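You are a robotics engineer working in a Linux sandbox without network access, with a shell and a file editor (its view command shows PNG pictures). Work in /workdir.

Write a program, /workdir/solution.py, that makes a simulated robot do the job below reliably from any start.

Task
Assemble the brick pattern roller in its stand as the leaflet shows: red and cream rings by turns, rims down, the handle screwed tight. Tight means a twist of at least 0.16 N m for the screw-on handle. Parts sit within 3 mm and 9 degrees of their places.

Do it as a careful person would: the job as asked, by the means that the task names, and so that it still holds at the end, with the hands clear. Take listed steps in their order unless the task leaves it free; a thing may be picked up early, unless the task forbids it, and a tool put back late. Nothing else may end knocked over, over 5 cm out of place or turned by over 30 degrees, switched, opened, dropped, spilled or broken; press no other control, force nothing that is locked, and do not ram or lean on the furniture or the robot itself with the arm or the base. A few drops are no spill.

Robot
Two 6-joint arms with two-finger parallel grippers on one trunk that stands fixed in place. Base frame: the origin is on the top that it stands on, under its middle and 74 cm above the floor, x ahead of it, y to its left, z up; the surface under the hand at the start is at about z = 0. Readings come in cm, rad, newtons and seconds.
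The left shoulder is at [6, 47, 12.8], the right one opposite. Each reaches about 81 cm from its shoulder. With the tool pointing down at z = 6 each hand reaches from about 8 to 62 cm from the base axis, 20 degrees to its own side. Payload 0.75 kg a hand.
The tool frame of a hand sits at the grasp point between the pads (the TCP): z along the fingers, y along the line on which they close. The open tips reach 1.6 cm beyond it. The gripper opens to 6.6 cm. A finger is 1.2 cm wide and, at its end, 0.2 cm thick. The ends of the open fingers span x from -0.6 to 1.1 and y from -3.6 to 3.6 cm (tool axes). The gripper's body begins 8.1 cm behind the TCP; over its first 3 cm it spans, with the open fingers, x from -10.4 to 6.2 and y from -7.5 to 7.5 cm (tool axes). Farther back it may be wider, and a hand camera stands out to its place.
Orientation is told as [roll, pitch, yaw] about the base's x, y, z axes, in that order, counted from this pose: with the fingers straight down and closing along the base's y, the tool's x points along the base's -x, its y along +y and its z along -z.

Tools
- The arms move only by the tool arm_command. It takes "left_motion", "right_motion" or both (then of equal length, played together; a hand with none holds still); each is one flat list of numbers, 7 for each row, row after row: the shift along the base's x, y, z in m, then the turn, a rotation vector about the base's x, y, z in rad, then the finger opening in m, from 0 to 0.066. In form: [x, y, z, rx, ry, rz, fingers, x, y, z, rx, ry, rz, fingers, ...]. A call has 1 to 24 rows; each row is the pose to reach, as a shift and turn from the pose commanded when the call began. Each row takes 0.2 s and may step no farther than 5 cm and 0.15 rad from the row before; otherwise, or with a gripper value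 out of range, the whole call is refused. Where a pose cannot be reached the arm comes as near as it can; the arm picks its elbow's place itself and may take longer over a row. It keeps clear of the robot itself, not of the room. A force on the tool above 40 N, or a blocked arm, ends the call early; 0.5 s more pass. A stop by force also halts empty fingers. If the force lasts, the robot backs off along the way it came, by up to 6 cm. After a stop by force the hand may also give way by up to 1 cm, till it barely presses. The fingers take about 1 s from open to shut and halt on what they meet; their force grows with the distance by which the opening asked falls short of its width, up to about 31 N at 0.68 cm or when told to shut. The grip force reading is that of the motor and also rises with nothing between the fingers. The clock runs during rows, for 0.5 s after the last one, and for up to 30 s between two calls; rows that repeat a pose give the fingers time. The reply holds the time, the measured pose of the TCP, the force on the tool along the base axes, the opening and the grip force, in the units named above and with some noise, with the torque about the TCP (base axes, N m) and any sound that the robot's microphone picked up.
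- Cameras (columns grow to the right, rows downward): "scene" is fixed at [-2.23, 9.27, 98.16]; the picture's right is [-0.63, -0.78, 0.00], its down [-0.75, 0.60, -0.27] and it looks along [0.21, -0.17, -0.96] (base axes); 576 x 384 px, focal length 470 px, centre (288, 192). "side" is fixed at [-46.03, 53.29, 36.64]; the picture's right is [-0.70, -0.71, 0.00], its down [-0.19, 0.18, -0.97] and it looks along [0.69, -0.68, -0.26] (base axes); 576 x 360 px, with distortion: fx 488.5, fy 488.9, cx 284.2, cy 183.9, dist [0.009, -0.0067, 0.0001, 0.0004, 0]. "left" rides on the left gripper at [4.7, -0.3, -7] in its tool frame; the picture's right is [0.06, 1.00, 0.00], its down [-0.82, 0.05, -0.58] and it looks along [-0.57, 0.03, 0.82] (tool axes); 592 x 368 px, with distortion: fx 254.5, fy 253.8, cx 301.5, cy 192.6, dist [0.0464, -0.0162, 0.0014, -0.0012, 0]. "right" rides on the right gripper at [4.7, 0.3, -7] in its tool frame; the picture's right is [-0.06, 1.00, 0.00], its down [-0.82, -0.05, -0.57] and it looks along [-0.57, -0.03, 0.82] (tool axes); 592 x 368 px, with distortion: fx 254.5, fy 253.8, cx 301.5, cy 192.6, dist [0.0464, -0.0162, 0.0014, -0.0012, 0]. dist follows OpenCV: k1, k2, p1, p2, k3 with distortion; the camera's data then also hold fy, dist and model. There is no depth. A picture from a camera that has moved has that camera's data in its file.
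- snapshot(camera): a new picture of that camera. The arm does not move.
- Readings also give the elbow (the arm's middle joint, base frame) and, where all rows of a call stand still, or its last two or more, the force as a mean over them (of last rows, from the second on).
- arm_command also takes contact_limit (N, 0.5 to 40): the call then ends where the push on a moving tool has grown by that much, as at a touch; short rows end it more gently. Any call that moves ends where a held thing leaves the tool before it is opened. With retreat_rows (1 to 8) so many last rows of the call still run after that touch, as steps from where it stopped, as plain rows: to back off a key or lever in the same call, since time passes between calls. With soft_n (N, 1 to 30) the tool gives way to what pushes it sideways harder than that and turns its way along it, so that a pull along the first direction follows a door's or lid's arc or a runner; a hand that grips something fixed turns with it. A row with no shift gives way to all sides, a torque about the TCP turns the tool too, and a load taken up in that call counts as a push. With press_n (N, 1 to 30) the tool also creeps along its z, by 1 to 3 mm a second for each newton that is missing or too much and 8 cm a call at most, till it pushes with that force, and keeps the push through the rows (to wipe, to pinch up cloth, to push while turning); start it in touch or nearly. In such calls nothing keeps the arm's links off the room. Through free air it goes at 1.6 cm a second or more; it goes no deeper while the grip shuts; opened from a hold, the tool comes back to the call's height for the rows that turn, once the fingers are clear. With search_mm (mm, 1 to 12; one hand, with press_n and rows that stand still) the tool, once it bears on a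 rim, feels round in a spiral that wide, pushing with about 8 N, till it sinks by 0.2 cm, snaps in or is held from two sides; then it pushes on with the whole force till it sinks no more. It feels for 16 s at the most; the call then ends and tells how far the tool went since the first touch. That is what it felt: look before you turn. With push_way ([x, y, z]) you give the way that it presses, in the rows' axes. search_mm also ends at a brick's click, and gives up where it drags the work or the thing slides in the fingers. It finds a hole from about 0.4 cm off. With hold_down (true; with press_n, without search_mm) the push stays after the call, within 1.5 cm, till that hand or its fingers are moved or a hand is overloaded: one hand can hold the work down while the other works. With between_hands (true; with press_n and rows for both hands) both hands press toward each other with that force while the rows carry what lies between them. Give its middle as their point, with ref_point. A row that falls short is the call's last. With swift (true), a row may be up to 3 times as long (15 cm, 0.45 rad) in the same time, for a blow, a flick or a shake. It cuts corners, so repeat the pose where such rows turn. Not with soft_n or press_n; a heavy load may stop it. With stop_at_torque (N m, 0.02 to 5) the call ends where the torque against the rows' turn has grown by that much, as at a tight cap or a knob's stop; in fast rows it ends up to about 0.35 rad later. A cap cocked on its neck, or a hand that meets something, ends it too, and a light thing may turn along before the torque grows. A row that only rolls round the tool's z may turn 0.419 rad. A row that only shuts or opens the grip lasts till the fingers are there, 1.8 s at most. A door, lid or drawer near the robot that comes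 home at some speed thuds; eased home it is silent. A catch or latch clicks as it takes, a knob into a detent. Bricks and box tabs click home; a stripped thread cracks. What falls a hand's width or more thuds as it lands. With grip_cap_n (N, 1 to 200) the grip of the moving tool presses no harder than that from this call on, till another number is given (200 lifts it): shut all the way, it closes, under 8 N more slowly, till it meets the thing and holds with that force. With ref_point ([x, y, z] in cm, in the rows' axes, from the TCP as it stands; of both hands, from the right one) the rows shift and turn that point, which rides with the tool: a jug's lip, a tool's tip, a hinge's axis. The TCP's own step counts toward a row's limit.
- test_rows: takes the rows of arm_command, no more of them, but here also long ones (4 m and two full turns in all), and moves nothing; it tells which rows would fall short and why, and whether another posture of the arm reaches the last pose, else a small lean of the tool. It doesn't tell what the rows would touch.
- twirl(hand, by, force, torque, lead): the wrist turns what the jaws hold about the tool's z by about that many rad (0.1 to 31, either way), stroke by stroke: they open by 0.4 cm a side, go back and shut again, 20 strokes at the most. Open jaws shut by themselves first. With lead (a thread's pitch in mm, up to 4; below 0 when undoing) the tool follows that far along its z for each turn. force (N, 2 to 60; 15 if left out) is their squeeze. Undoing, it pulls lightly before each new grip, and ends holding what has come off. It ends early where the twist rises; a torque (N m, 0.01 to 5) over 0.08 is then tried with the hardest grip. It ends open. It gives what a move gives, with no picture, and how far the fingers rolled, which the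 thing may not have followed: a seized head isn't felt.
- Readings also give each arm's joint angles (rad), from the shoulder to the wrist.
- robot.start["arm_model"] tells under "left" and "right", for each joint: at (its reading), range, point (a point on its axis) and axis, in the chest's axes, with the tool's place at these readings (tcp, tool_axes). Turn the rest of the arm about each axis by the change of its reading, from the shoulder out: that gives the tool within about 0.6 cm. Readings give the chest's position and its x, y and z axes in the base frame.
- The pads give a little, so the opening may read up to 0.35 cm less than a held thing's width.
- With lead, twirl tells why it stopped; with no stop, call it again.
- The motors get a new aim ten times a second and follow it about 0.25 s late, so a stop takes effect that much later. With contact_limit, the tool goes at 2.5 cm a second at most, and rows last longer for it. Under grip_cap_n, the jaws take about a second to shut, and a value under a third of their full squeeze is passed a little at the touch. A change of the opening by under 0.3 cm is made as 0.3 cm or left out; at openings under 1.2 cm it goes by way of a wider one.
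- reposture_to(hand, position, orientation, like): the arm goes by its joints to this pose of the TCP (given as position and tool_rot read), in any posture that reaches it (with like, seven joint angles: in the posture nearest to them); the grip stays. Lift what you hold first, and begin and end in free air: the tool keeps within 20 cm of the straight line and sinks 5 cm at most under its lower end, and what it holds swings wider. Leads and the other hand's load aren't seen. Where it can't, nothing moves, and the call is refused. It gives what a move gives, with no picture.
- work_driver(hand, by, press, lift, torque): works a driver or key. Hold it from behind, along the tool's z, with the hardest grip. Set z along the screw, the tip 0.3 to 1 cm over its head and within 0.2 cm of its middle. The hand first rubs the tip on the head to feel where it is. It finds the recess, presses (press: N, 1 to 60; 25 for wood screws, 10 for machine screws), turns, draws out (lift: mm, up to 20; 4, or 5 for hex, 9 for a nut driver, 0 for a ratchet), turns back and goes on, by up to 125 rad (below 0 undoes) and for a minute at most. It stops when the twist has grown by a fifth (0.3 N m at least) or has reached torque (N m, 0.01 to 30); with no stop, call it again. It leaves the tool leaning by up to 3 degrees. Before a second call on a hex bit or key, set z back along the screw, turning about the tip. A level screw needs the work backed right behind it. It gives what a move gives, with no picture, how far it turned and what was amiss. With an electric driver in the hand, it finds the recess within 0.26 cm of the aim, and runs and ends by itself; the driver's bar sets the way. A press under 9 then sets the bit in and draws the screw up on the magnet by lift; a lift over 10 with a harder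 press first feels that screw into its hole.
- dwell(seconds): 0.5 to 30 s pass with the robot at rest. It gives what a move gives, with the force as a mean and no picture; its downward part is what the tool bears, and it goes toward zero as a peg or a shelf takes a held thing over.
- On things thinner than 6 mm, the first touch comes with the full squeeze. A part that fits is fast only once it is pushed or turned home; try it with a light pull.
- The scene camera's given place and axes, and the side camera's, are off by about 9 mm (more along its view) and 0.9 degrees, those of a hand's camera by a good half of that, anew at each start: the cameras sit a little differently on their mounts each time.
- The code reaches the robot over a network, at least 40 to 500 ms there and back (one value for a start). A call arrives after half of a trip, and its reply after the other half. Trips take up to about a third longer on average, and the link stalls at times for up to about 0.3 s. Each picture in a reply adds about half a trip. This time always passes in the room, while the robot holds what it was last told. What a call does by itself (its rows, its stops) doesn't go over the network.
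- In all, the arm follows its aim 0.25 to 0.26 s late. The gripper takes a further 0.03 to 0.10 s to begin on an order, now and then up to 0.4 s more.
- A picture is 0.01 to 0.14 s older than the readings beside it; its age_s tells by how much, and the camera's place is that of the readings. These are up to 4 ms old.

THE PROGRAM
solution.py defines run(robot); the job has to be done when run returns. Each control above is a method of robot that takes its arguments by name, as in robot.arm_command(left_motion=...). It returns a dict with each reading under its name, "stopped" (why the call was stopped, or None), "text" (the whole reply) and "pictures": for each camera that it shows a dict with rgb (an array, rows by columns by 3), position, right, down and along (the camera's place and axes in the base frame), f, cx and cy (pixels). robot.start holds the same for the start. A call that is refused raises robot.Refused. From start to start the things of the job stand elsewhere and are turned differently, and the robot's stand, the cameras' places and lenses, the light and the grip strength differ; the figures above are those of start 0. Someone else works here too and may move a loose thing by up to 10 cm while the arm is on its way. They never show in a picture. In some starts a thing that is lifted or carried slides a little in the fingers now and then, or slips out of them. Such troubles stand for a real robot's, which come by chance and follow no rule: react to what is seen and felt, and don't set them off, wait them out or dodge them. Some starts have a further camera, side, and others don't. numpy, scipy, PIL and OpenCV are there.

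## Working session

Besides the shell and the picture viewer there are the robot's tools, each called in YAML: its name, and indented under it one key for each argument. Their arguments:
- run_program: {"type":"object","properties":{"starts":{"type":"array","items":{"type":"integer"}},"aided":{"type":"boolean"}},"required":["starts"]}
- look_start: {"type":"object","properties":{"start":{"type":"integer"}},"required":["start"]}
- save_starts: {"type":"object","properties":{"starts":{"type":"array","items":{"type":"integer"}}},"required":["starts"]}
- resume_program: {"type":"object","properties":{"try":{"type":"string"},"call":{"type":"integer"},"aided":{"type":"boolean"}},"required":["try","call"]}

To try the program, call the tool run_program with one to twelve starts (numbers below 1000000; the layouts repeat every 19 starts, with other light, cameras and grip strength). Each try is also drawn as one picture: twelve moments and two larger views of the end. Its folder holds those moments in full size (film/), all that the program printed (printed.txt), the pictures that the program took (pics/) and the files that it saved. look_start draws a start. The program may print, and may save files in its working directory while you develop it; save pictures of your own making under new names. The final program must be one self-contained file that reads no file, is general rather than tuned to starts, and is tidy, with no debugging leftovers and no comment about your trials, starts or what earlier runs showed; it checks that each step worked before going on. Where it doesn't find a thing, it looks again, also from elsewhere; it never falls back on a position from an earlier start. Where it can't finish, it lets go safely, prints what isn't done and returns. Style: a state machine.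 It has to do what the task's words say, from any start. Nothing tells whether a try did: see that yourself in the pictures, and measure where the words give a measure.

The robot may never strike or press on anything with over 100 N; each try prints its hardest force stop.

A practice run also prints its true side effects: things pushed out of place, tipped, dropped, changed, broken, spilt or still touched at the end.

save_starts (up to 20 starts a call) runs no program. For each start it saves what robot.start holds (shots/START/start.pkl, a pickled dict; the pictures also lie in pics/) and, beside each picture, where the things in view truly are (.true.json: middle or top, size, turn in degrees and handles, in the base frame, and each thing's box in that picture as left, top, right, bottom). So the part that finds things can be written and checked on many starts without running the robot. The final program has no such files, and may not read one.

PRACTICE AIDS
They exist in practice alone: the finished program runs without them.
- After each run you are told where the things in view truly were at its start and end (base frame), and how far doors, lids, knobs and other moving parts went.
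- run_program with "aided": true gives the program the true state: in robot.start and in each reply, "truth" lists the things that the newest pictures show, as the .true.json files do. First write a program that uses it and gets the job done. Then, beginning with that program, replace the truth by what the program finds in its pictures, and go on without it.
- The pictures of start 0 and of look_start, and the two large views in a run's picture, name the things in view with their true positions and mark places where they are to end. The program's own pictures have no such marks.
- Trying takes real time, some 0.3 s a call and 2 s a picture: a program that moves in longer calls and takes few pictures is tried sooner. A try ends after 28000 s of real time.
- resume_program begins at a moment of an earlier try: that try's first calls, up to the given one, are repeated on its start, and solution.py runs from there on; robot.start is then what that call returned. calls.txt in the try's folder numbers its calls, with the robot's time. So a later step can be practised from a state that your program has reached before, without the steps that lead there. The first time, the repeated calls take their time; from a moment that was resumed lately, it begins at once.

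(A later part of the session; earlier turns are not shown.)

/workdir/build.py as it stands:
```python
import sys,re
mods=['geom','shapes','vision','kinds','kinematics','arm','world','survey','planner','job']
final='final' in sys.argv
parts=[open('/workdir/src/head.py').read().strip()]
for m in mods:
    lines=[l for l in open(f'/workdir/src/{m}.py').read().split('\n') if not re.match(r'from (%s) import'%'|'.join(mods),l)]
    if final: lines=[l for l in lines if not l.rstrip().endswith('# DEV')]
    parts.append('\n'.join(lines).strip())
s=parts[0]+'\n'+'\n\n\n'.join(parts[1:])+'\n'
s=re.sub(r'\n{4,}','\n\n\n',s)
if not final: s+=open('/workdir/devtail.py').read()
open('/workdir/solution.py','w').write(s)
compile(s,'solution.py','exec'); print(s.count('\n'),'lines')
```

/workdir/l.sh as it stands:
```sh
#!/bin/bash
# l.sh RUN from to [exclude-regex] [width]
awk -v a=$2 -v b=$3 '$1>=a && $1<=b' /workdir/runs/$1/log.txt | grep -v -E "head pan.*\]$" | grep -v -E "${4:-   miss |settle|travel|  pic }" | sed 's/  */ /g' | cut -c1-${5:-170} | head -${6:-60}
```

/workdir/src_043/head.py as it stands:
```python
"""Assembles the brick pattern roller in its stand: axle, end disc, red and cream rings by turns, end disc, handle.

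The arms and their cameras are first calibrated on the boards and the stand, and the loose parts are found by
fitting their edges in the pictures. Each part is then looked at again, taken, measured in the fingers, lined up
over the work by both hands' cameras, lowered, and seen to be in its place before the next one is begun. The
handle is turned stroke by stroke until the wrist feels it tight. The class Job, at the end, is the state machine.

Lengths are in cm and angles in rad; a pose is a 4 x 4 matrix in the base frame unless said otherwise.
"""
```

```bash
cd /workdir && python - <<'E'
import cv2,numpy as np
d='runs/045_start5017/pics/'
n='058_right 060_right 066_right 069_right 075_right 084_right 089_right 095_right 096_left 101_left 109_right 110_left'.split()
t=[]
for k in n:
    im=cv2.imread(d+k+'.png'); im=((im/255)**0.75*255).astype(np.uint8); cv2.putText(im,k,(5,20),0,0.7,(0,255,255),2); t.append(im)
cv2.imwrite('v/a.png',np.vstack([np.hstack(t[k:k+3]) for k in range(0,12,3)]))
E
sed -n 50,110p runs/045_start5017/calls.txt | tr '\n' ';'
```

```text
50 101.2 s arm_command;51 102.4 s arm_command;52 103.2 s arm_command;53 104.4 s arm_command;54 104.4 s snapshot;55 117.5 s arm_command;56 117.6 s snapshot;57 119.2 s arm_command;58 121.3 s arm_command;59 122.4 s arm_command;60 124.9 s arm_command;61 124.9 s snapshot;62 126.2 s arm_command;63 127.0 s arm_command;64 128.0 s arm_command;65 128.9 s arm_command;66 129.8 s arm_command;67 130.6 s arm_command;68 131.6 s arm_command;69 131.7 s snapshot;70 132.8 s arm_command;71 133.9 s arm_command;72 134.7 s arm_command;73 136.1 s arm_command;74 136.2 s snapshot;75 141.7 s arm_command;76 147.0 s arm_command;77 150.9 s arm_command;78 151.0 s snapshot;79 151.4 s snapshot;80 155.4 s arm_command;81 160.8 s arm_command;82 162.0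 s arm_command;83 162.1 s snapshot;84 163.2 s arm_command;85 164.0 s arm_command;86 165.0 s arm_command;87 165.8 s arm_command;88 166.8 s arm_command;89 167.5 s arm_command;90 168.5 s arm_command;91 168.6 s snapshot;92 169.0 s snapshot;93 169.9 s arm_command;94 170.7 s arm_command;95 171.7 s arm_command;96 172.4 s arm_command;97 173.4 s arm_command;98 174.3 s arm_command;99 175.3 s arm_command;100 176.1 s arm_command;101 176.8 s arm_command;102 178.2 s arm_command;103 179.0 s arm_command;104 184.4 s arm_command;105 185.6 s arm_command;106 190.2 s arm_command;107 190.2 s snapshot;108 190.5 s snapshot;109 195.3 s arm_command;110 200.7 s arm_command;
```

View /workdir/v/a.png

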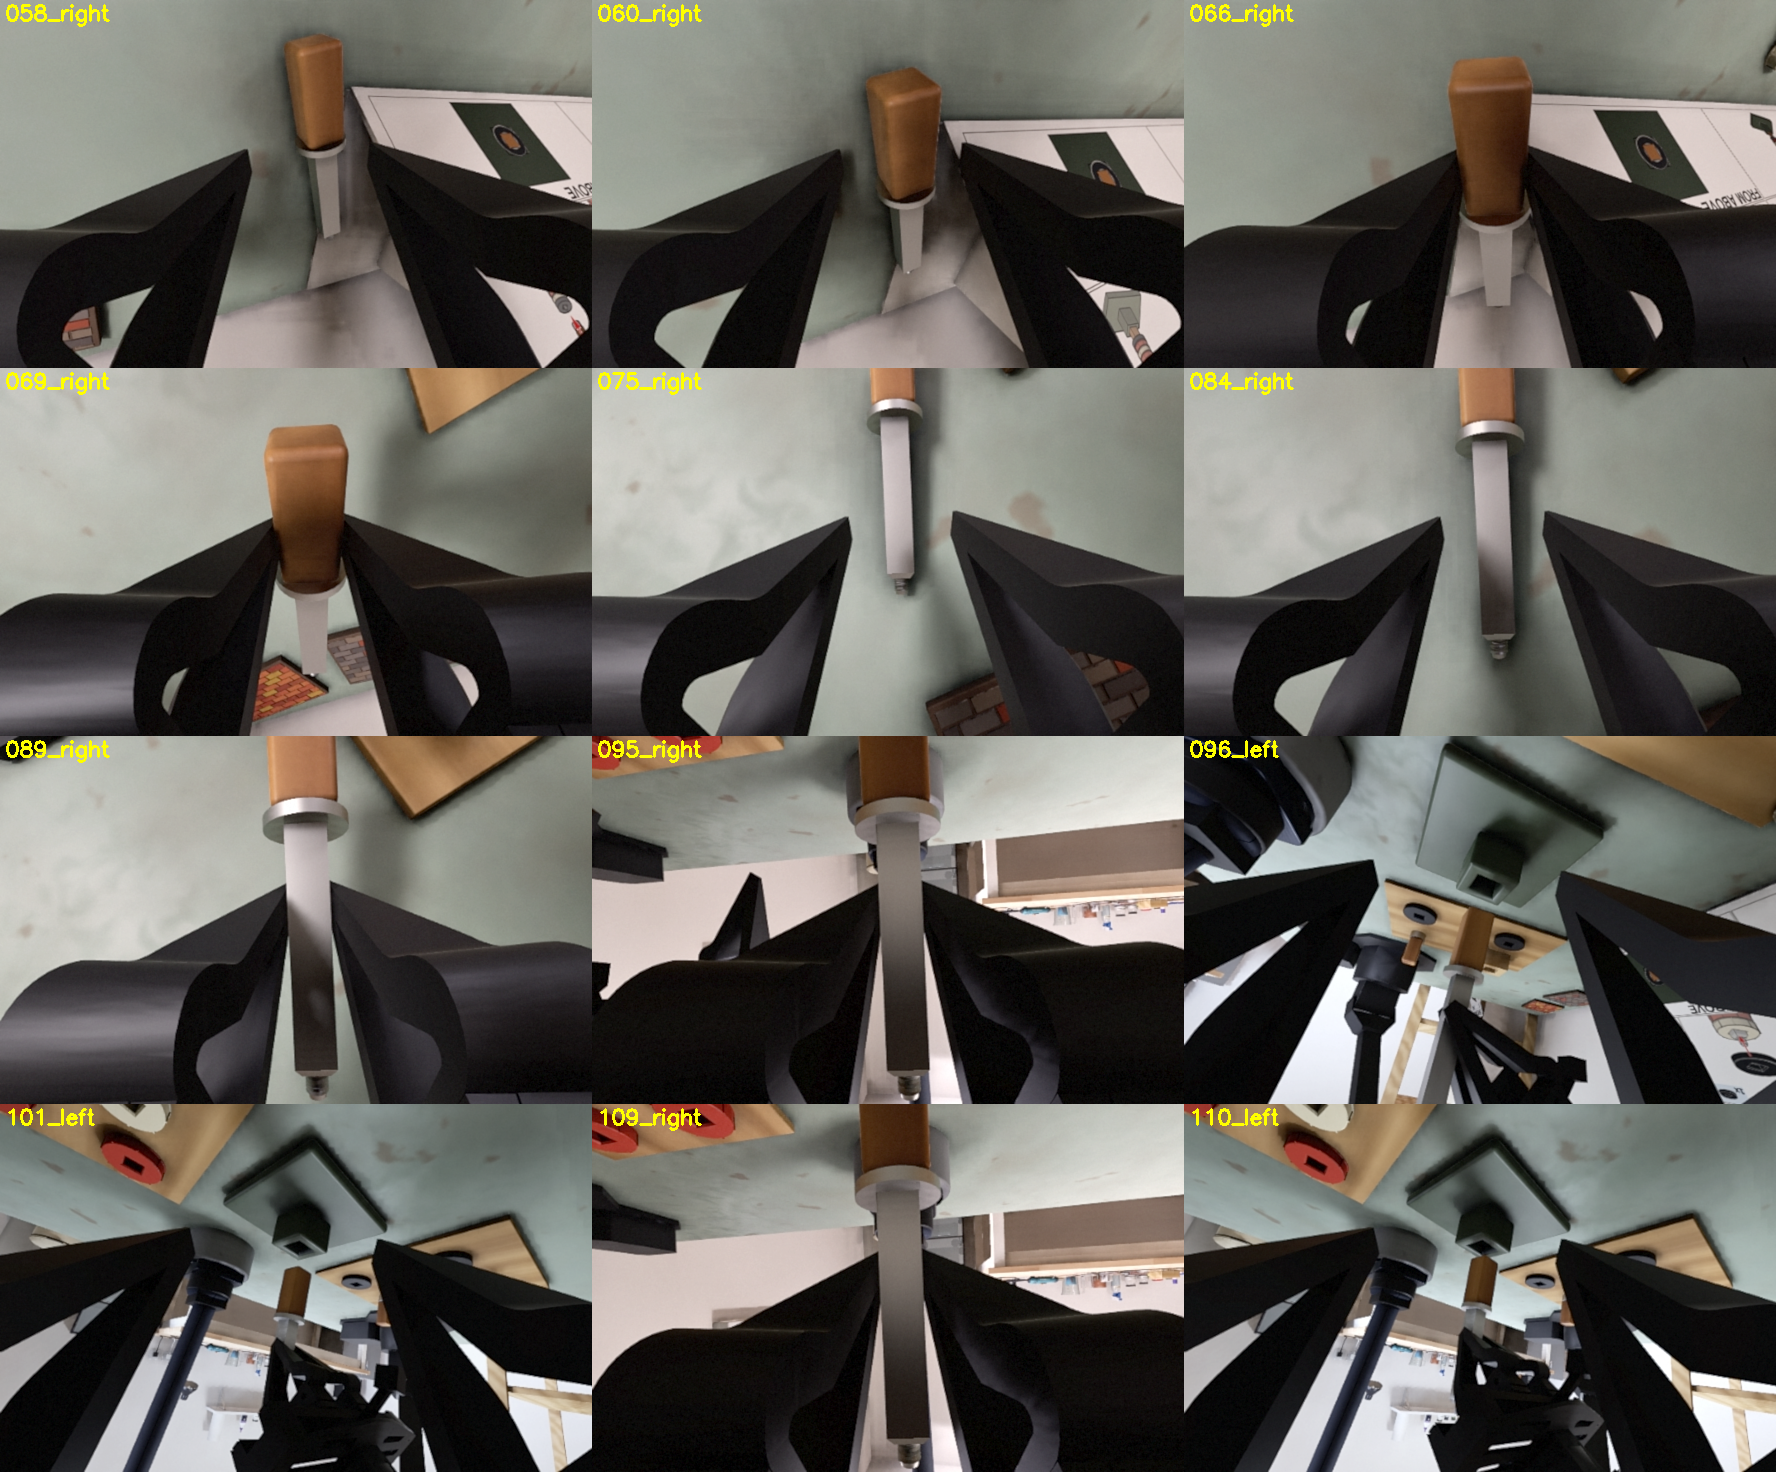

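```bash
cd /workdir && python - <<'E'
import cv2,numpy as np
d='runs/045_start5017/pics/'
n='128_right 129_left 134_left 141_left 159_left 161_left 171_left 186_right 196_left 201_left 210_left 215_left 228_left 233_right 234_left 238_left 241_left 252_left 256_left 265_left 269_left 280_right 288_right 293_right'.split()
t=[]
for k in n:
    im=cv2.imread(d+k+'.png'); im=((im/255)**0.75*255).astype(np.uint8)[0:330,150:450].copy(); cv2.putText(im,k,(5,20),0,0.7,(0,255,255),2); t.append(im)
cv2.imwrite('v/a.png',np.vstack([np.hstack(t[k:k+6]) for k in range(0,24,6)]))
E
```

```text
(no output)
```

View /workdir/v/a.png

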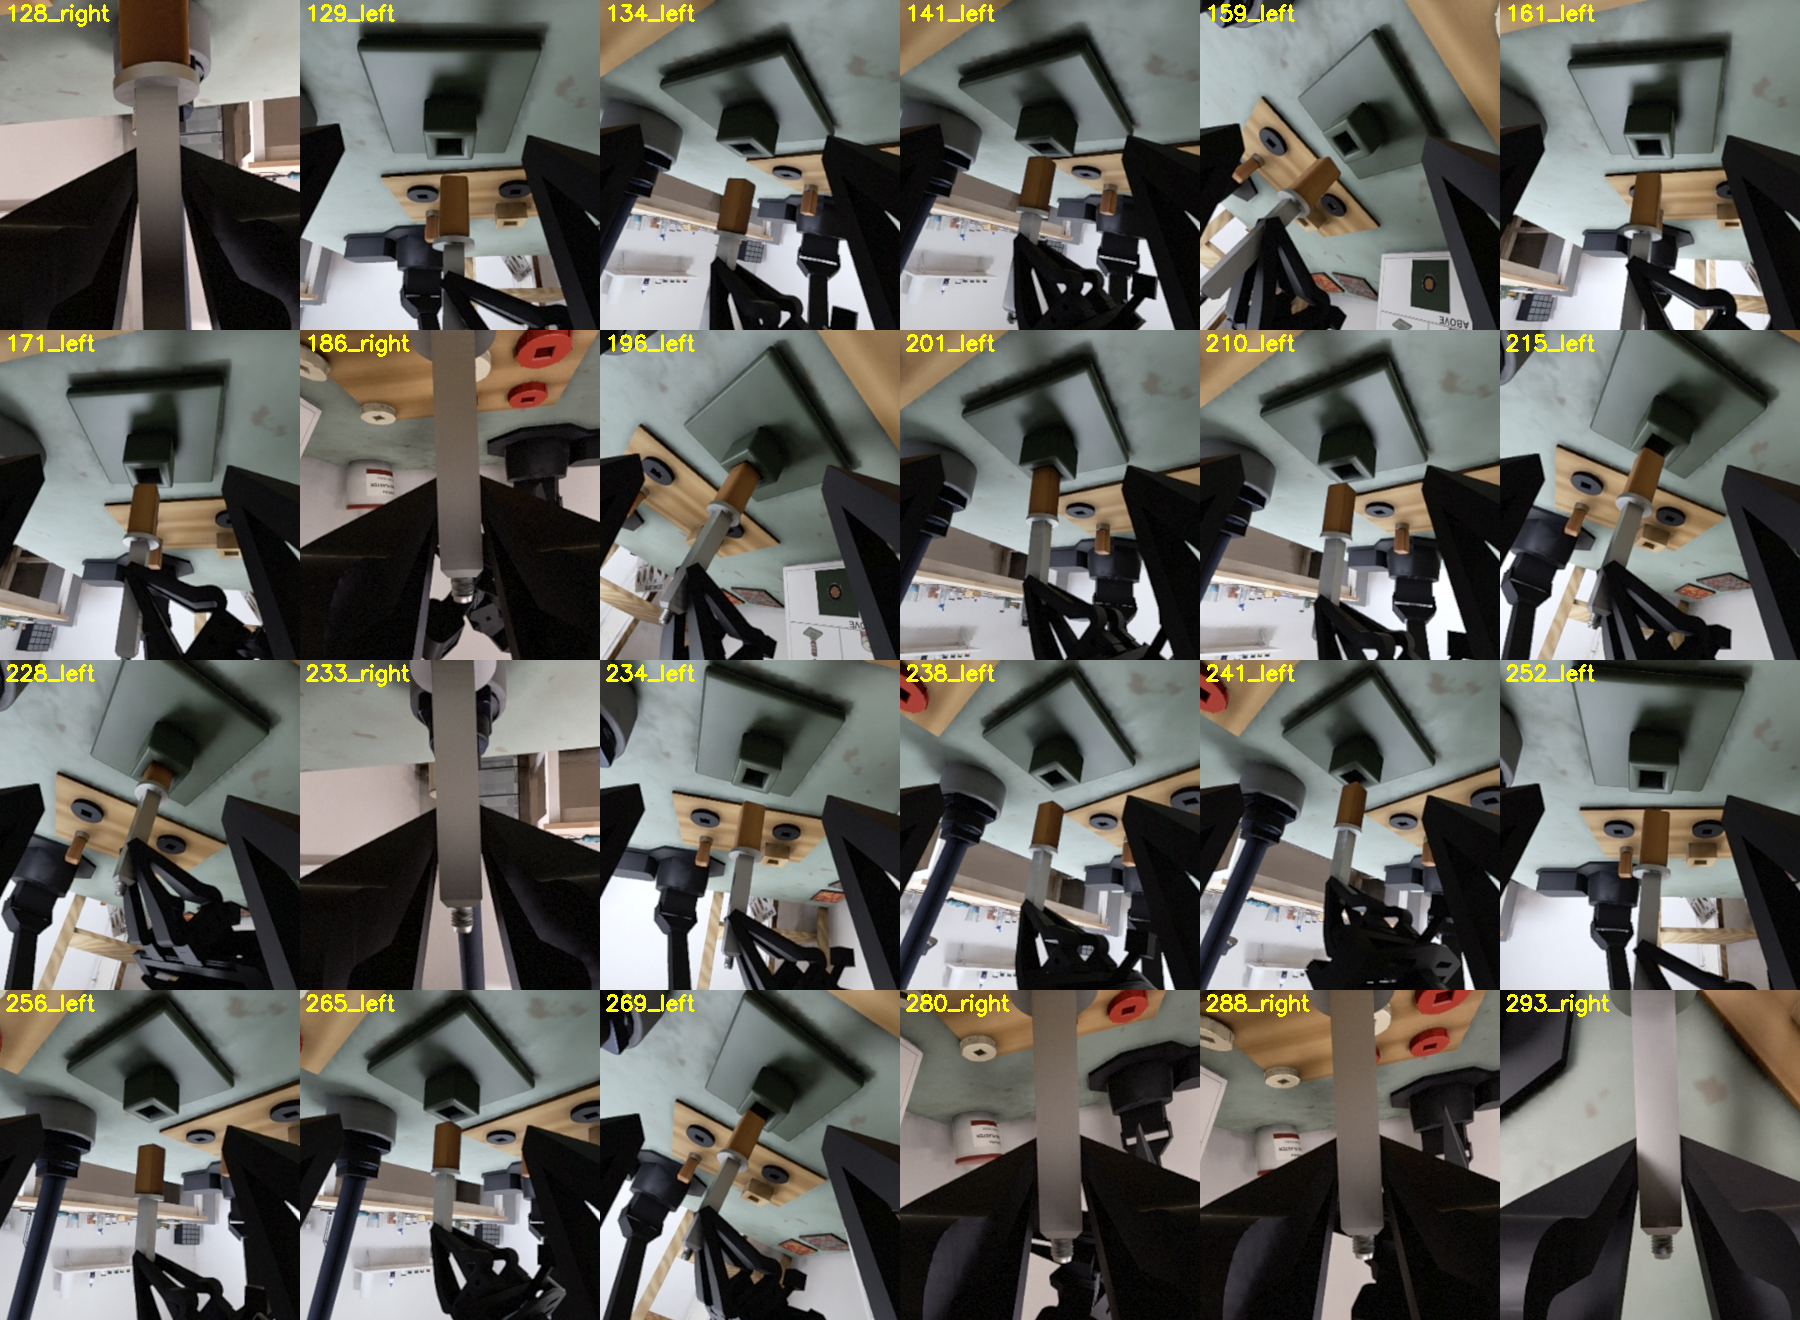

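```bash
cd /workdir
cat > stunt.py <<'E'
def stunts(job, state):
    if job.done >= 1 and state == 'choose':
        return 'finish'
E
python build.py; cat lo.py | head -40; cat f.py | head -40
```

```text
2069 lines
import sys, glob, re, numpy as np
np.set_printoptions(precision=2, suppress=True, linewidth=200)
def arr(s): return np.array([float(x) for x in s.replace(',', ' ').split()])
R = {}
for n in sys.argv[1:]:
    for d in sorted(glob.glob('/workdir/runs/%s_*' % n)):
        seq = []
        for l in open(d + '/log.txt'):
            m = re.search(r'STATE (\w+) call \d+ done (\d+)', l)
            if m:
                if seq: R.setdefault(('axle' if done == 0 else 'handle' if done == 9 else 'ring', m.group(1)), []).append((d.split('_')[-1], seq))
                seq, done = [], int(m.group(2))
            m = re.match(r'\d+   (lower (\S+)|turned) \[(.*?)\] \[(.*?)\]', l)
            if m: o = arr(m.group(3)); seq.append((o[2] - float(m.group(2) or 0), np.hypot(*o[:2]), arr(m.group(4))[2], o[0], o[1]))
for k, r in R.items():
    print(k, len(r))
    for j in range(4):
        v = np.array([s[j] for _, s in r if len(s) > j])
        if len(v): print('   step', j, 'lag', np.percentile(v[:, 0], (0, 10, 50, 90, 100)), 'lat', np.percentile(v[:, 1], (50, 90, 100)), 'F', np.percentile(v[:, 2], (50, 90, 100)))
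    v = np.array([s[-1] for _, s in r]); print('   last lag', np.percentile(v[:, 0], (0, 10, 50, 90, 100)), 'lat', np.percentile(v[:, 1], (50, 90, 100)), 'F', np.percentile(v[:, 2], (50, 90, 100)))
for n, s in R.get(('axle', 'carry'), []): print(n, np.array(s)[:, 3:].ravel())
"""errors after fusing: python f.py 030 031"""
import sys, glob, re, numpy as np
np.set_printoptions(precision=2, suppress=True, linewidth=200)
def arr(s): return np.array([float(x) for x in s.replace(',', ' ').split()])
rows = {}
for n in sys.argv[1:]:
    for d in sorted(glob.glob('/workdir/runs/%s_*' % n)):
        L = open(d + '/log.txt').read().split('\n'); k = 0; sights = []
        for i, l in enumerate(L):
            if 'STATE' in l: k = 0; sights = []
            if re.match(r'\d+   sight', l): sights.append(l)
            if re.match(r'\d+ fused', l) and 'truth' in L[i + 1] and 'truth' in L[i + 2]:
                e = [arr(re.findall(r'\[(.*?)\]', L[i + j])[1]) for j in (1, 2)]
                kind = L[i + 1].split()[2]
                rows.setdefault((kind, min(k, 1)), []).append((e[0] - e[1], arr(re.findall(r'\[(.*?)\]', l)[0]), e[1], d.split('/')[-1], l.split()[0]))
                k += 1
for key, r in sorted(rows.items()):
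    E = np.array([x[0] for x in r]); S = np.array([x[1] for x in r]); lat = np.hypot(E[:, 0], E[:, 1])
    print(key, len(r), 'lat med %.2f 90%% %.2f max %.2f' % (np.median(lat), np.percentile(lat, 90), lat.max()), 'z mean %.2f sd %.2f' % (E[:, 2].mean(), E[:, 2].std()), '| step sd', S.std(0), 'mean z %.2f' % S[:, 2].mean())
    print('      ', [(x[3][4:], x[4], round(float(a), 2)) for x, a in zip(r, lat) if a > 0.28][:8])
```

run_program:
  starts: [5017,5012,5002,4006,4005,5014,5000,5004]
  aided: true

```text
start 5017: the program ran to its end; ended at 196 s after 109 calls; force stops 0; side effects: none; picture: runs/046_start5017/film.png
truly, at the start (base frame, cm): roller stand middle [17.5, -2.0, 2.5], turned -97.0 degrees; roller axle middle [43.8, -21.1, 1.4], turned -73.0 degrees; end disc middle [11.5, -19.0, 1.3], turned -90.0 degrees; red pattern ring middle [11.2, 22.1, 1.4], turned -90.0 degrees; cream pattern ring middle [18.2, 14.4, 1.4], turned 76.0 degrees; red pattern ring middle [11.1, 13.1, 1.4], turned -90.0 degrees; cream pattern ring middle [31.2, 23.1, 1.4], turned -78.0 degrees; red pattern ring middle [19.7, 22.1, 1.4], turned -90.0 degrees; cream pattern ring middle [33.3, 11.1, 1.2], turned 60.0 degrees; end disc middle [25.5, -19.0, 1.3], turned -90.0 degrees; screw-on handle middle [11.5, -28.0, 3.6], turned -90.0 degrees; roller leaflet middle [48.6, 1.3, 13.3], turned -90.0 degrees; axle parts board middle [19.5, -23.5, 1.9], turned -90.0 degrees; ring parts board middle [19.7, 17.6, 0.4], turned -90.0 degrees; grey trial tile middle [51.0, -41.5, 0.4], turned -99.0 degrees
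truly, at the end (base frame, cm): roller stand middle [17.5, -2.0, 2.5], turned -97.0 degrees; roller axle middle [17.5, -2.0, 9.1], turned 83.0 degrees; end disc middle [11.5, -19.0, 1.3], turned -90.0 degrees; red pattern ring middle [11.2, 22.1, 1.4], turned -90.0 degrees; cream pattern ring middle [18.2, 14.4, 1.4], turned 76.0 degrees; red pattern ring middle [11.1, 13.1, 1.4], turned -90.0 degrees; cream pattern ring middle [31.2, 23.1, 1.4], turned -78.0 degrees; red pattern ring middle [19.7, 22.1, 1.4], turned -90.0 degrees; cream pattern ring middle [33.3, 11.1, 1.2], turned 60.0 degrees; end disc middle [25.5, -19.0, 1.3], turned -90.0 degrees; screw-on handle middle [11.5, -28.0, 3.6], turned -90.0 degrees; axle parts board middle [19.5, -23.5, 1.9], turned -90.0 degrees; sealed plaster tub middle [48.5, 56.5, 6.4], turned -75.0 degrees; ring parts board middle [19.7, 17.6, 0.4], turned -90.0 degrees; grey trial tile middle [51.0, -41.5, 0.4], turned -99.0 degrees; red trial tile middle [51.0, -58.5, 0.4], turned -84.0 degrees
Setback: the axle lay awkwardly.
The roller is assembled, and its handle is tightened to 0.00 N m.

start 5012: the program ran to its end; ended at 169 s after 85 calls; force stops 0; side effects: none; picture: runs/046_start5012/film.png
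truly, at the start (base frame, cm): roller stand middle [15.6, -0.6, 2.5], turned -92.0 degrees; roller axle middle [38.4, -19.7, 5.8], turned -87.0 degrees; end disc middle [10.8, -14.8, 1.3], turned -88.0 degrees; red pattern ring middle [9.4, 24.2, 1.4], turned 135.0 degrees; cream pattern ring middle [22.4, 17.9, 1.4], turned -15.0 degrees; red pattern ring middle [11.0, 17.0, 1.4], turned -90.0 degrees; cream pattern ring middle [24.7, 28.8, 1.4], turned -70.0 degrees; red pattern ring middle [17.8, 27.6, 1.4], turned 100.0 degrees; cream pattern ring middle [30.8, 21.3, 1.4], turned 103.0 degrees; end disc middle [24.7, -14.3, 1.3], turned -88.0 degrees; screw-on handle middle [11.1, -23.8, 3.6], turned -88.0 degrees; roller leaflet middle [47.4, 0.3, 13.3], turned -89.0 degrees; axle parts board middle [18.9, -19.0, 1.9], turned -88.0 degrees; ring parts board middle [19.5, 21.5, 0.4], turned -90.0 degrees; grey trial tile middle [51.0, -36.5, 0.4], turned -99.0 degrees
truly, at the end (base frame, cm): roller stand middle [15.6, -0.6, 2.5], turned -92.0 degrees; roller axle middle [15.6, -0.6, 9.1], turned 89.0 degrees; end disc middle [10.8, -14.8, 1.3], turned -88.0 degrees; red pattern ring middle [9.4, 24.2, 1.4], turned 135.0 degrees; cream pattern ring middle [22.4, 17.9, 1.4], turned -15.0 degrees; red pattern ring middle [11.0, 17.0, 1.4], turned -90.0 degrees; cream pattern ring middle [24.7, 28.8, 1.4], turned -70.0 degrees; red pattern ring middle [17.8, 27.6, 1.4], turned 100.0 degrees; cream pattern ring middle [30.8, 21.3, 1.4], turned 103.0 degrees; end disc middle [24.7, -14.3, 1.3], turned -88.0 degrees; screw-on handle middle [11.1, -23.8, 3.6], turned -88.0 degrees; ring parts board middle [19.5, 21.5, 0.4], turned -90.0 degrees; axle parts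 board middle [18.9, -19.0, 1.9], turned -88.0 degrees; sealed plaster tub middle [48.5, 61.5, 6.4], turned -75.0 degrees; grey trial tile middle [51.0, -36.5, 0.4], turned -99.0 degrees; red trial tile middle [51.0, -53.5, 0.4], turned -84.0 degrees
The roller is assembled, and its handle is tightened to 0.00 N m.

start 5002: the program ran to its end; ended at 184 s after 86 calls; force stops 0; side effects: none; picture: runs/046_start5002/film.png
truly, at the start (base frame, cm): roller stand middle [22.1, -2.8, 2.5], turned -96.0 degrees; roller axle middle [43.6, -17.9, 5.8], turned 0.0 degrees; end disc middle [16.5, -19.0, 1.3], turned -90.0 degrees; red pattern ring middle [16.4, 19.3, 1.4], turned -109.0 degrees; cream pattern ring middle [24.5, 12.0, 1.4], turned -90.0 degrees; red pattern ring middle [16.0, 12.0, 1.4], turned -90.0 degrees; cream pattern ring middle [34.3, 22.8, 1.4], turned -139.0 degrees; red pattern ring middle [25.1, 26.2, 1.3], turned 141.0 degrees; cream pattern ring middle [33.0, 12.0, 1.4], turned -90.0 degrees; end disc middle [30.5, -19.0, 1.3], turned -90.0 degrees; screw-on handle middle [16.5, -28.0, 3.6], turned -90.0 degrees; ring parts board middle [24.5, 16.5, 0.4], turned -90.0 degrees; axle parts board middle [24.5, -23.5, 1.9], turned -90.0 degrees; roller leaflet middle [53.5, -5.8, 13.3], turned -91.0 degrees; grey trial tile middle [56.0, -41.5, 0.4], turned -99.0 degrees
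truly, at the end (base frame, cm): roller stand middle [22.1, -2.8, 2.5], turned -96.0 degrees; roller axle middle [22.1, -2.8, 9.1], turned 174.0 degrees; end disc middle [16.5, -19.0, 1.3], turned -90.0 degrees; red pattern ring middle [16.4, 19.3, 1.4], turned -109.0 degrees; cream pattern ring middle [24.5, 12.0, 1.4], turned -90.0 degrees; red pattern ring middle [16.0, 12.0, 1.4], turned -90.0 degrees; cream pattern ring middle [34.3, 22.8, 1.4], turned -139.0 degrees; red pattern ring middle [25.1, 26.2, 1.3], turned 141.0 degrees; cream pattern ring middle [33.0, 12.0, 1.4], turned -90.0 degrees; end disc middle [30.5, -19.0, 1.3], turned -90.0 degrees; screw-on handle middle [16.5, -28.0, 3.6], turned -90.0 degrees; axle parts board middle [24.5, -23.5, 1.9], turned -90.0 degrees; sealed plaster tub middle [53.5, 56.5, 6.4], turned -75.0 degrees; ring parts board middle [24.5, 16.5, 0.4], turned -90.0 degrees; grey trial tile middle [56.0, -41.5, 0.4], turned -99.0 degrees; red trial tile middle [56.0, -58.5, 0.4], turned -84.0 degrees
The roller is assembled, and its handle is tightened to 0.00 N m.

start 4006: the program ran to its end; ended at 163 s after 85 calls; force stops 0; side effects: none; picture: runs/046_start4006/film.png
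truly, at the start (base frame, cm): roller stand middle [15.6, 2.0, 2.5], turned -83.0 degrees; roller axle middle [32.9, -38.9, 1.3], turned 2.0 degrees; end disc middle [11.5, -14.0, 1.3], turned -90.0 degrees; red pattern ring middle [11.0, 26.0, 1.4], turned -90.0 degrees; cream pattern ring middle [21.2, 16.9, 1.4], turned 8.0 degrees; red pattern ring middle [9.4, 19.1, 1.4], turned -141.0 degrees; cream pattern ring middle [29.6, 26.5, 1.4], turned 24.0 degrees; red pattern ring middle [18.8, 28.5, 1.4], turned 17.0 degrees; cream pattern ring middle [31.4, 18.5, 1.4], turned 166.0 degrees; end disc middle [25.5, -14.0, 1.3], turned -90.0 degrees; screw-on handle middle [11.5, -23.0, 3.6], turned -90.0 degrees; roller leaflet middle [46.5, 6.8, 13.3], turned -93.0 degrees; ring parts board middle [19.5, 21.5, 0.4], turned -90.0 degrees; axle parts board middle [19.5, -18.5, 1.9], turned -90.0 degrees; sealed plaster tub middle [48.5, 61.5, 6.4], turned -75.0 degrees; grey trial tile middle [51.0, -36.5, 0.4], turned -99.0 degrees
truly, at the end (base frame, cm): roller stand middle [15.6, 2.0, 2.5], turned -83.0 degrees; roller axle middle [15.6, 2.1, 9.1], turned -173.0 degrees; end disc middle [11.5, -14.0, 1.3], turned -90.0 degrees; red pattern ring middle [11.0, 26.0, 1.4], turned -90.0 degrees; cream pattern ring middle [21.2, 16.9, 1.4], turned 8.0 degrees; red pattern ring middle [9.4, 19.1, 1.4], turned -141.0 degrees; cream pattern ring middle [29.6, 26.5, 1.4], turned 24.0 degrees; red pattern ring middle [18.8, 28.5, 1.4], turned 17.0 degrees; cream pattern ring middle [31.4, 18.5, 1.4], turned 166.0 degrees; end disc middle [25.5, -14.0, 1.3], turned -90.0 degrees; screw-on handle middle [11.5, -23.0, 3.6], turned -90.0 degrees; ring parts board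 middle [19.5, 21.5, 0.4], turned -90.0 degrees; axle parts board middle [19.5, -18.5, 1.9], turned -90.0 degrees; sealed plaster tub middle [48.5, 61.5, 6.4], turned -75.0 degrees; grey trial tile middle [51.0, -36.5, 0.4], turned -99.0 degrees; red trial tile middle [51.0, -53.5, 0.4], turned -84.0 degrees
The roller is assembled, and its handle is tightened to 0.00 N m.

start 4005: the program ran to its end; ended at 248 s after 137 calls; force stops 0; side effects: none; picture: runs/046_start4005/film.png
truly, at the start (base frame, cm): roller stand middle [15.6, -0.6, 2.5], turned -92.0 degrees; roller axle middle [38.4, -19.6, 5.8], turned -87.0 degrees; end disc middle [10.8, -14.8, 1.3], turned -88.0 degrees; red pattern ring middle [9.4, 24.2, 1.4], turned 136.0 degrees; cream pattern ring middle [22.4, 17.9, 1.4], turned -15.0 degrees; red pattern ring middle [11.0, 17.0, 1.4], turned -90.0 degrees; cream pattern ring middle [24.7, 28.8, 1.4], turned -70.0 degrees; red pattern ring middle [17.8, 27.6, 1.4], turned 100.0 degrees; cream pattern ring middle [30.8, 21.3, 1.4], turned 103.0 degrees; end disc middle [24.8, -14.3, 1.3], turned -88.0 degrees; screw-on handle middle [11.1, -23.8, 3.6], turned -88.0 degrees; roller leaflet middle [47.4, 0.3, 13.3], turned -89.0 degrees; ring parts board middle [19.5, 21.5, 0.4], turned -90.0 degrees; axle parts board middle [18.9, -19.0, 1.9], turned -88.0 degrees; grey trial tile middle [51.0, -36.5, 0.4], turned -99.0 degrees; sealed plaster tub middle [48.5, 61.5, 6.4], turned -75.0 degrees
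truly, at the end (base frame, cm): roller stand middle [15.6, -0.6, 2.5], turned -92.0 degrees; roller axle middle [15.6, -0.6, 9.1], turned 88.0 degrees; end disc middle [10.8, -14.8, 1.3], turned -88.0 degrees; red pattern ring middle [9.4, 24.2, 1.4], turned 136.0 degrees; cream pattern ring middle [22.4, 17.9, 1.4], turned -15.0 degrees; red pattern ring middle [11.0, 17.0, 1.4], turned -90.0 degrees; cream pattern ring middle [24.7, 28.8, 1.4], turned -70.0 degrees; red pattern ring middle [17.8, 27.6, 1.4], turned 100.0 degrees; cream pattern ring middle [30.8, 21.3, 1.4], turned 103.0 degrees; end disc middle [24.8, -14.3, 1.3], turned -88.0 degrees; screw-on handle middle [11.1, -23.8, 3.6], turned -88.0 degrees; ring parts board middle [19.5, 21.5, 0.4], turned -90.0 degrees; axle parts board middle [18.9, -19.0, 1.9], turned -88.0 degrees; sealed plaster tub middle [48.5, 61.5, 6.4], turned -75.0 degrees; grey trial tile middle [51.0, -36.5, 0.4], turned -99.0 degrees; red trial tile middle [51.0, -53.5, 0.4], turned -84.0 degrees
Setback: the axle did not go on.
Setback: the axle did not go on.
The roller is assembled, and its handle is tightened to 0.00 N m.

start 5014: the program ran to its end; ended at 219 s after 115 calls; force stops 0; side effects: none; picture: runs/046_start5014/film.png
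truly, at the start (base frame, cm): roller stand middle [17.4, -4.2, 2.5], turned -95.0 degrees; roller axle middle [38.6, -19.4, 6.1], turned -2.0 degrees; end disc middle [11.5, -19.0, 1.3], turned -90.0 degrees; red pattern ring middle [5.8, 22.2, 1.2], turned 100.0 degrees; cream pattern ring middle [20.9, 16.0, 1.4], turned 114.0 degrees; red pattern ring middle [10.8, 13.9, 1.4], turned 39.0 degrees; cream pattern ring middle [27.6, 25.4, 1.4], turned 99.0 degrees; red pattern ring middle [20.2, 27.1, 1.1], turned 60.0 degrees; cream pattern ring middle [28.0, 12.0, 1.4], turned -90.0 degrees; end disc middle [25.5, -19.0, 1.3], turned -90.0 degrees; screw-on handle middle [11.5, -28.0, 3.6], turned -90.0 degrees; roller leaflet middle [47.6, -9.3, 13.3], turned -91.0 degrees; axle parts board middle [19.5, -23.5, 1.9], turned -90.0 degrees; ring parts board middle [19.5, 16.5, 0.4], turned -90.0 degrees; grey trial tile middle [51.0, -41.5, 0.4], turned -99.0 degrees
truly, at the end (base frame, cm): roller stand middle [17.4, -4.2, 2.5], turned -95.0 degrees; roller axle middle [17.4, -4.2, 9.1], turned 174.0 degrees; end disc middle [11.5, -19.0, 1.3], turned -90.0 degrees; red pattern ring middle [5.8, 22.2, 1.2], turned 100.0 degrees; cream pattern ring middle [20.9, 16.0, 1.4], turned 114.0 degrees; red pattern ring middle [10.8, 13.9, 1.4], turned 39.0 degrees; cream pattern ring middle [27.6, 25.4, 1.4], turned 99.0 degrees; red pattern ring middle [20.2, 27.1, 1.1], turned 60.0 degrees; cream pattern ring middle [28.0, 12.0, 1.4], turned -90.0 degrees; end disc middle [25.5, -19.0, 1.3], turned -90.0 degrees; screw-on handle middle [11.5, -28.0, 3.6], turned -90.0 degrees; axle parts board middle [19.5, -23.5, 1.9], turned -90.0 degrees; sealed plaster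 tub middle [48.5, 56.5, 6.4], turned -75.0 degrees; grey trial tile middle [51.0, -41.5, 0.4], turned -99.0 degrees; ring parts board middle [19.5, 16.5, 0.4], turned -90.0 degrees; red trial tile middle [51.0, -58.5, 0.4], turned -84.0 degrees
Setback: the axle did not go on.
The roller is assembled, and its handle is tightened to 0.00 N m.

start 5000: the program ran to its end; ended at 162 s after 92 calls; force stops 0; side effects: none; picture: runs/046_start5000/film.png
truly, at the start (base frame, cm): roller stand middle [14.4, 3.8, 2.5], turned -88.0 degrees; roller axle middle [20.5, -22.5, 8.3], turned -90.0 degrees; end disc middle [6.5, -14.0, 1.3], turned -90.0 degrees; red pattern ring middle [6.7, 24.1, 1.4], turned 31.0 degrees; cream pattern ring middle [14.5, 17.0, 1.4], turned -90.0 degrees; red pattern ring middle [6.0, 17.0, 1.4], turned -90.0 degrees; cream pattern ring middle [27.8, 31.9, 1.1], turned 89.0 degrees; red pattern ring middle [14.1, 30.9, 1.4], turned -69.0 degrees; cream pattern ring middle [22.8, 21.5, 1.4], turned -174.0 degrees; end disc middle [20.5, -14.0, 1.3], turned -90.0 degrees; screw-on handle middle [6.5, -23.0, 3.6], turned -90.0 degrees; roller leaflet middle [40.1, 2.4, 13.3], turned -89.0 degrees; sealed plaster tub middle [43.5, 61.5, 6.4], turned -75.0 degrees; axle parts board middle [14.5, -18.5, 1.9], turned -90.0 degrees; ring parts board middle [14.5, 21.5, 0.4], turned -90.0 degrees; grey trial tile middle [46.0, -36.5, 0.4], turned -99.0 degrees
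truly, at the end (base frame, cm): roller stand middle [14.4, 3.8, 2.5], turned -88.0 degrees; roller axle middle [14.4, 3.7, 9.1], turned -89.0 degrees; end disc middle [6.5, -14.0, 1.3], turned -90.0 degrees; red pattern ring middle [6.7, 24.1, 1.4], turned 31.0 degrees; cream pattern ring middle [14.5, 17.0, 1.4], turned -90.0 degrees; red pattern ring middle [6.0, 17.0, 1.4], turned -90.0 degrees; cream pattern ring middle [27.8, 31.9, 1.1], turned 89.0 degrees; red pattern ring middle [14.1, 30.9, 1.4], turned -69.0 degrees; cream pattern ring middle [22.8, 21.5, 1.4], turned -174.0 degrees; end disc middle [20.5, -14.0, 1.3], turned -90.0 degrees; screw-on handle middle [6.5, -23.0, 3.6], turned -90.0 degrees; sealed plaster tub middle [43.5, 61.5, 6.4], turned -75.0 degrees; grey trial tile middle [46.0, -36.5, 0.4], turned -99.0 degrees; ring parts board middle [14.5, 21.5, 0.4], turned -90.0 degrees; red trial tile middle [46.0, -53.5, 0.4], turned -84.0 degrees; axle parts board middle [14.5, -18.5, 1.9], turned -90.0 degrees
The roller is assembled, and its handle is tightened to 0.00 N m.

start 5004: the program ran to its end; ended at 216 s after 110 calls; force stops 0; side effects: none; picture: runs/046_start5004/film.png
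truly, at the start (base frame, cm): roller stand middle [22.2, 3.0, 2.5], turned -83.0 degrees; roller axle middle [37.1, -24.8, 8.1], turned 13.0 degrees; end disc middle [16.5, -14.0, 1.3], turned -90.0 degrees; red pattern ring middle [12.8, 26.6, 1.4], turned -137.0 degrees; cream pattern ring middle [25.4, 19.1, 1.4], turned -122.0 degrees; red pattern ring middle [16.0, 17.0, 1.4], turned -90.0 degrees; cream pattern ring middle [37.9, 31.1, 1.1], turned -84.0 degrees; red pattern ring middle [23.0, 29.2, 1.4], turned -34.0 degrees; cream pattern ring middle [33.0, 17.0, 1.4], turned -90.0 degrees; end disc middle [30.5, -14.0, 1.3], turned -90.0 degrees; screw-on handle middle [16.5, -23.0, 3.6], turned -90.0 degrees; ring parts board middle [24.5, 21.5, 0.4], turned -90.0 degrees; axle parts board middle [24.5, -18.5, 1.9], turned -90.0 degrees; roller leaflet middle [52.1, -2.4, 13.3], turned -90.0 degrees; sealed plaster tub middle [53.5, 61.5, 6.4], turned -75.0 degrees
truly, at the end (base frame, cm): roller stand middle [22.2, 3.0, 2.5], turned -83.0 degrees; roller axle middle [22.2, 3.0, 9.1], turned 97.0 degrees; end disc middle [16.5, -14.0, 1.3], turned -90.0 degrees; red pattern ring middle [12.8, 26.6, 1.4], turned -137.0 degrees; cream pattern ring middle [25.4, 19.1, 1.4], turned -122.0 degrees; red pattern ring middle [16.0, 17.0, 1.4], turned -90.0 degrees; cream pattern ring middle [37.9, 31.1, 1.1], turned -84.0 degrees; red pattern ring middle [23.0, 29.2, 1.4], turned -34.0 degrees; cream pattern ring middle [33.0, 17.0, 1.4], turned -90.0 degrees; end disc middle [30.5, -14.0, 1.3], turned -90.0 degrees; screw-on handle middle [16.5, -23.0, 3.6], turned -90.0 degrees; ring parts board middle [24.5, 21.5, 0.4], turned -90.0 degrees; axle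 parts board middle [24.5, -18.5, 1.9], turned -90.0 degrees; sealed plaster tub middle [53.5, 61.5, 6.4], turned -75.0 degrees; grey trial tile middle [56.0, -36.5, 0.4], turned -99.0 degrees; red trial tile middle [56.0, -53.5, 0.4], turned -84.0 degrees
The roller is assembled, and its handle is tightened to 0.00 N m.
```

```bash
cd /workdir && for r in 046_start4005 046_start5014; do echo == $r; bash l.sh $r 100 400 "   miss |travel|  pic |  work |misfits|part |STATE (choose|pick|insp)|settle [0-9]" 170 95 | awk '/plan axle/{p=1} p' ; done
```

```text
== 046_start4005
== 046_start5014
```

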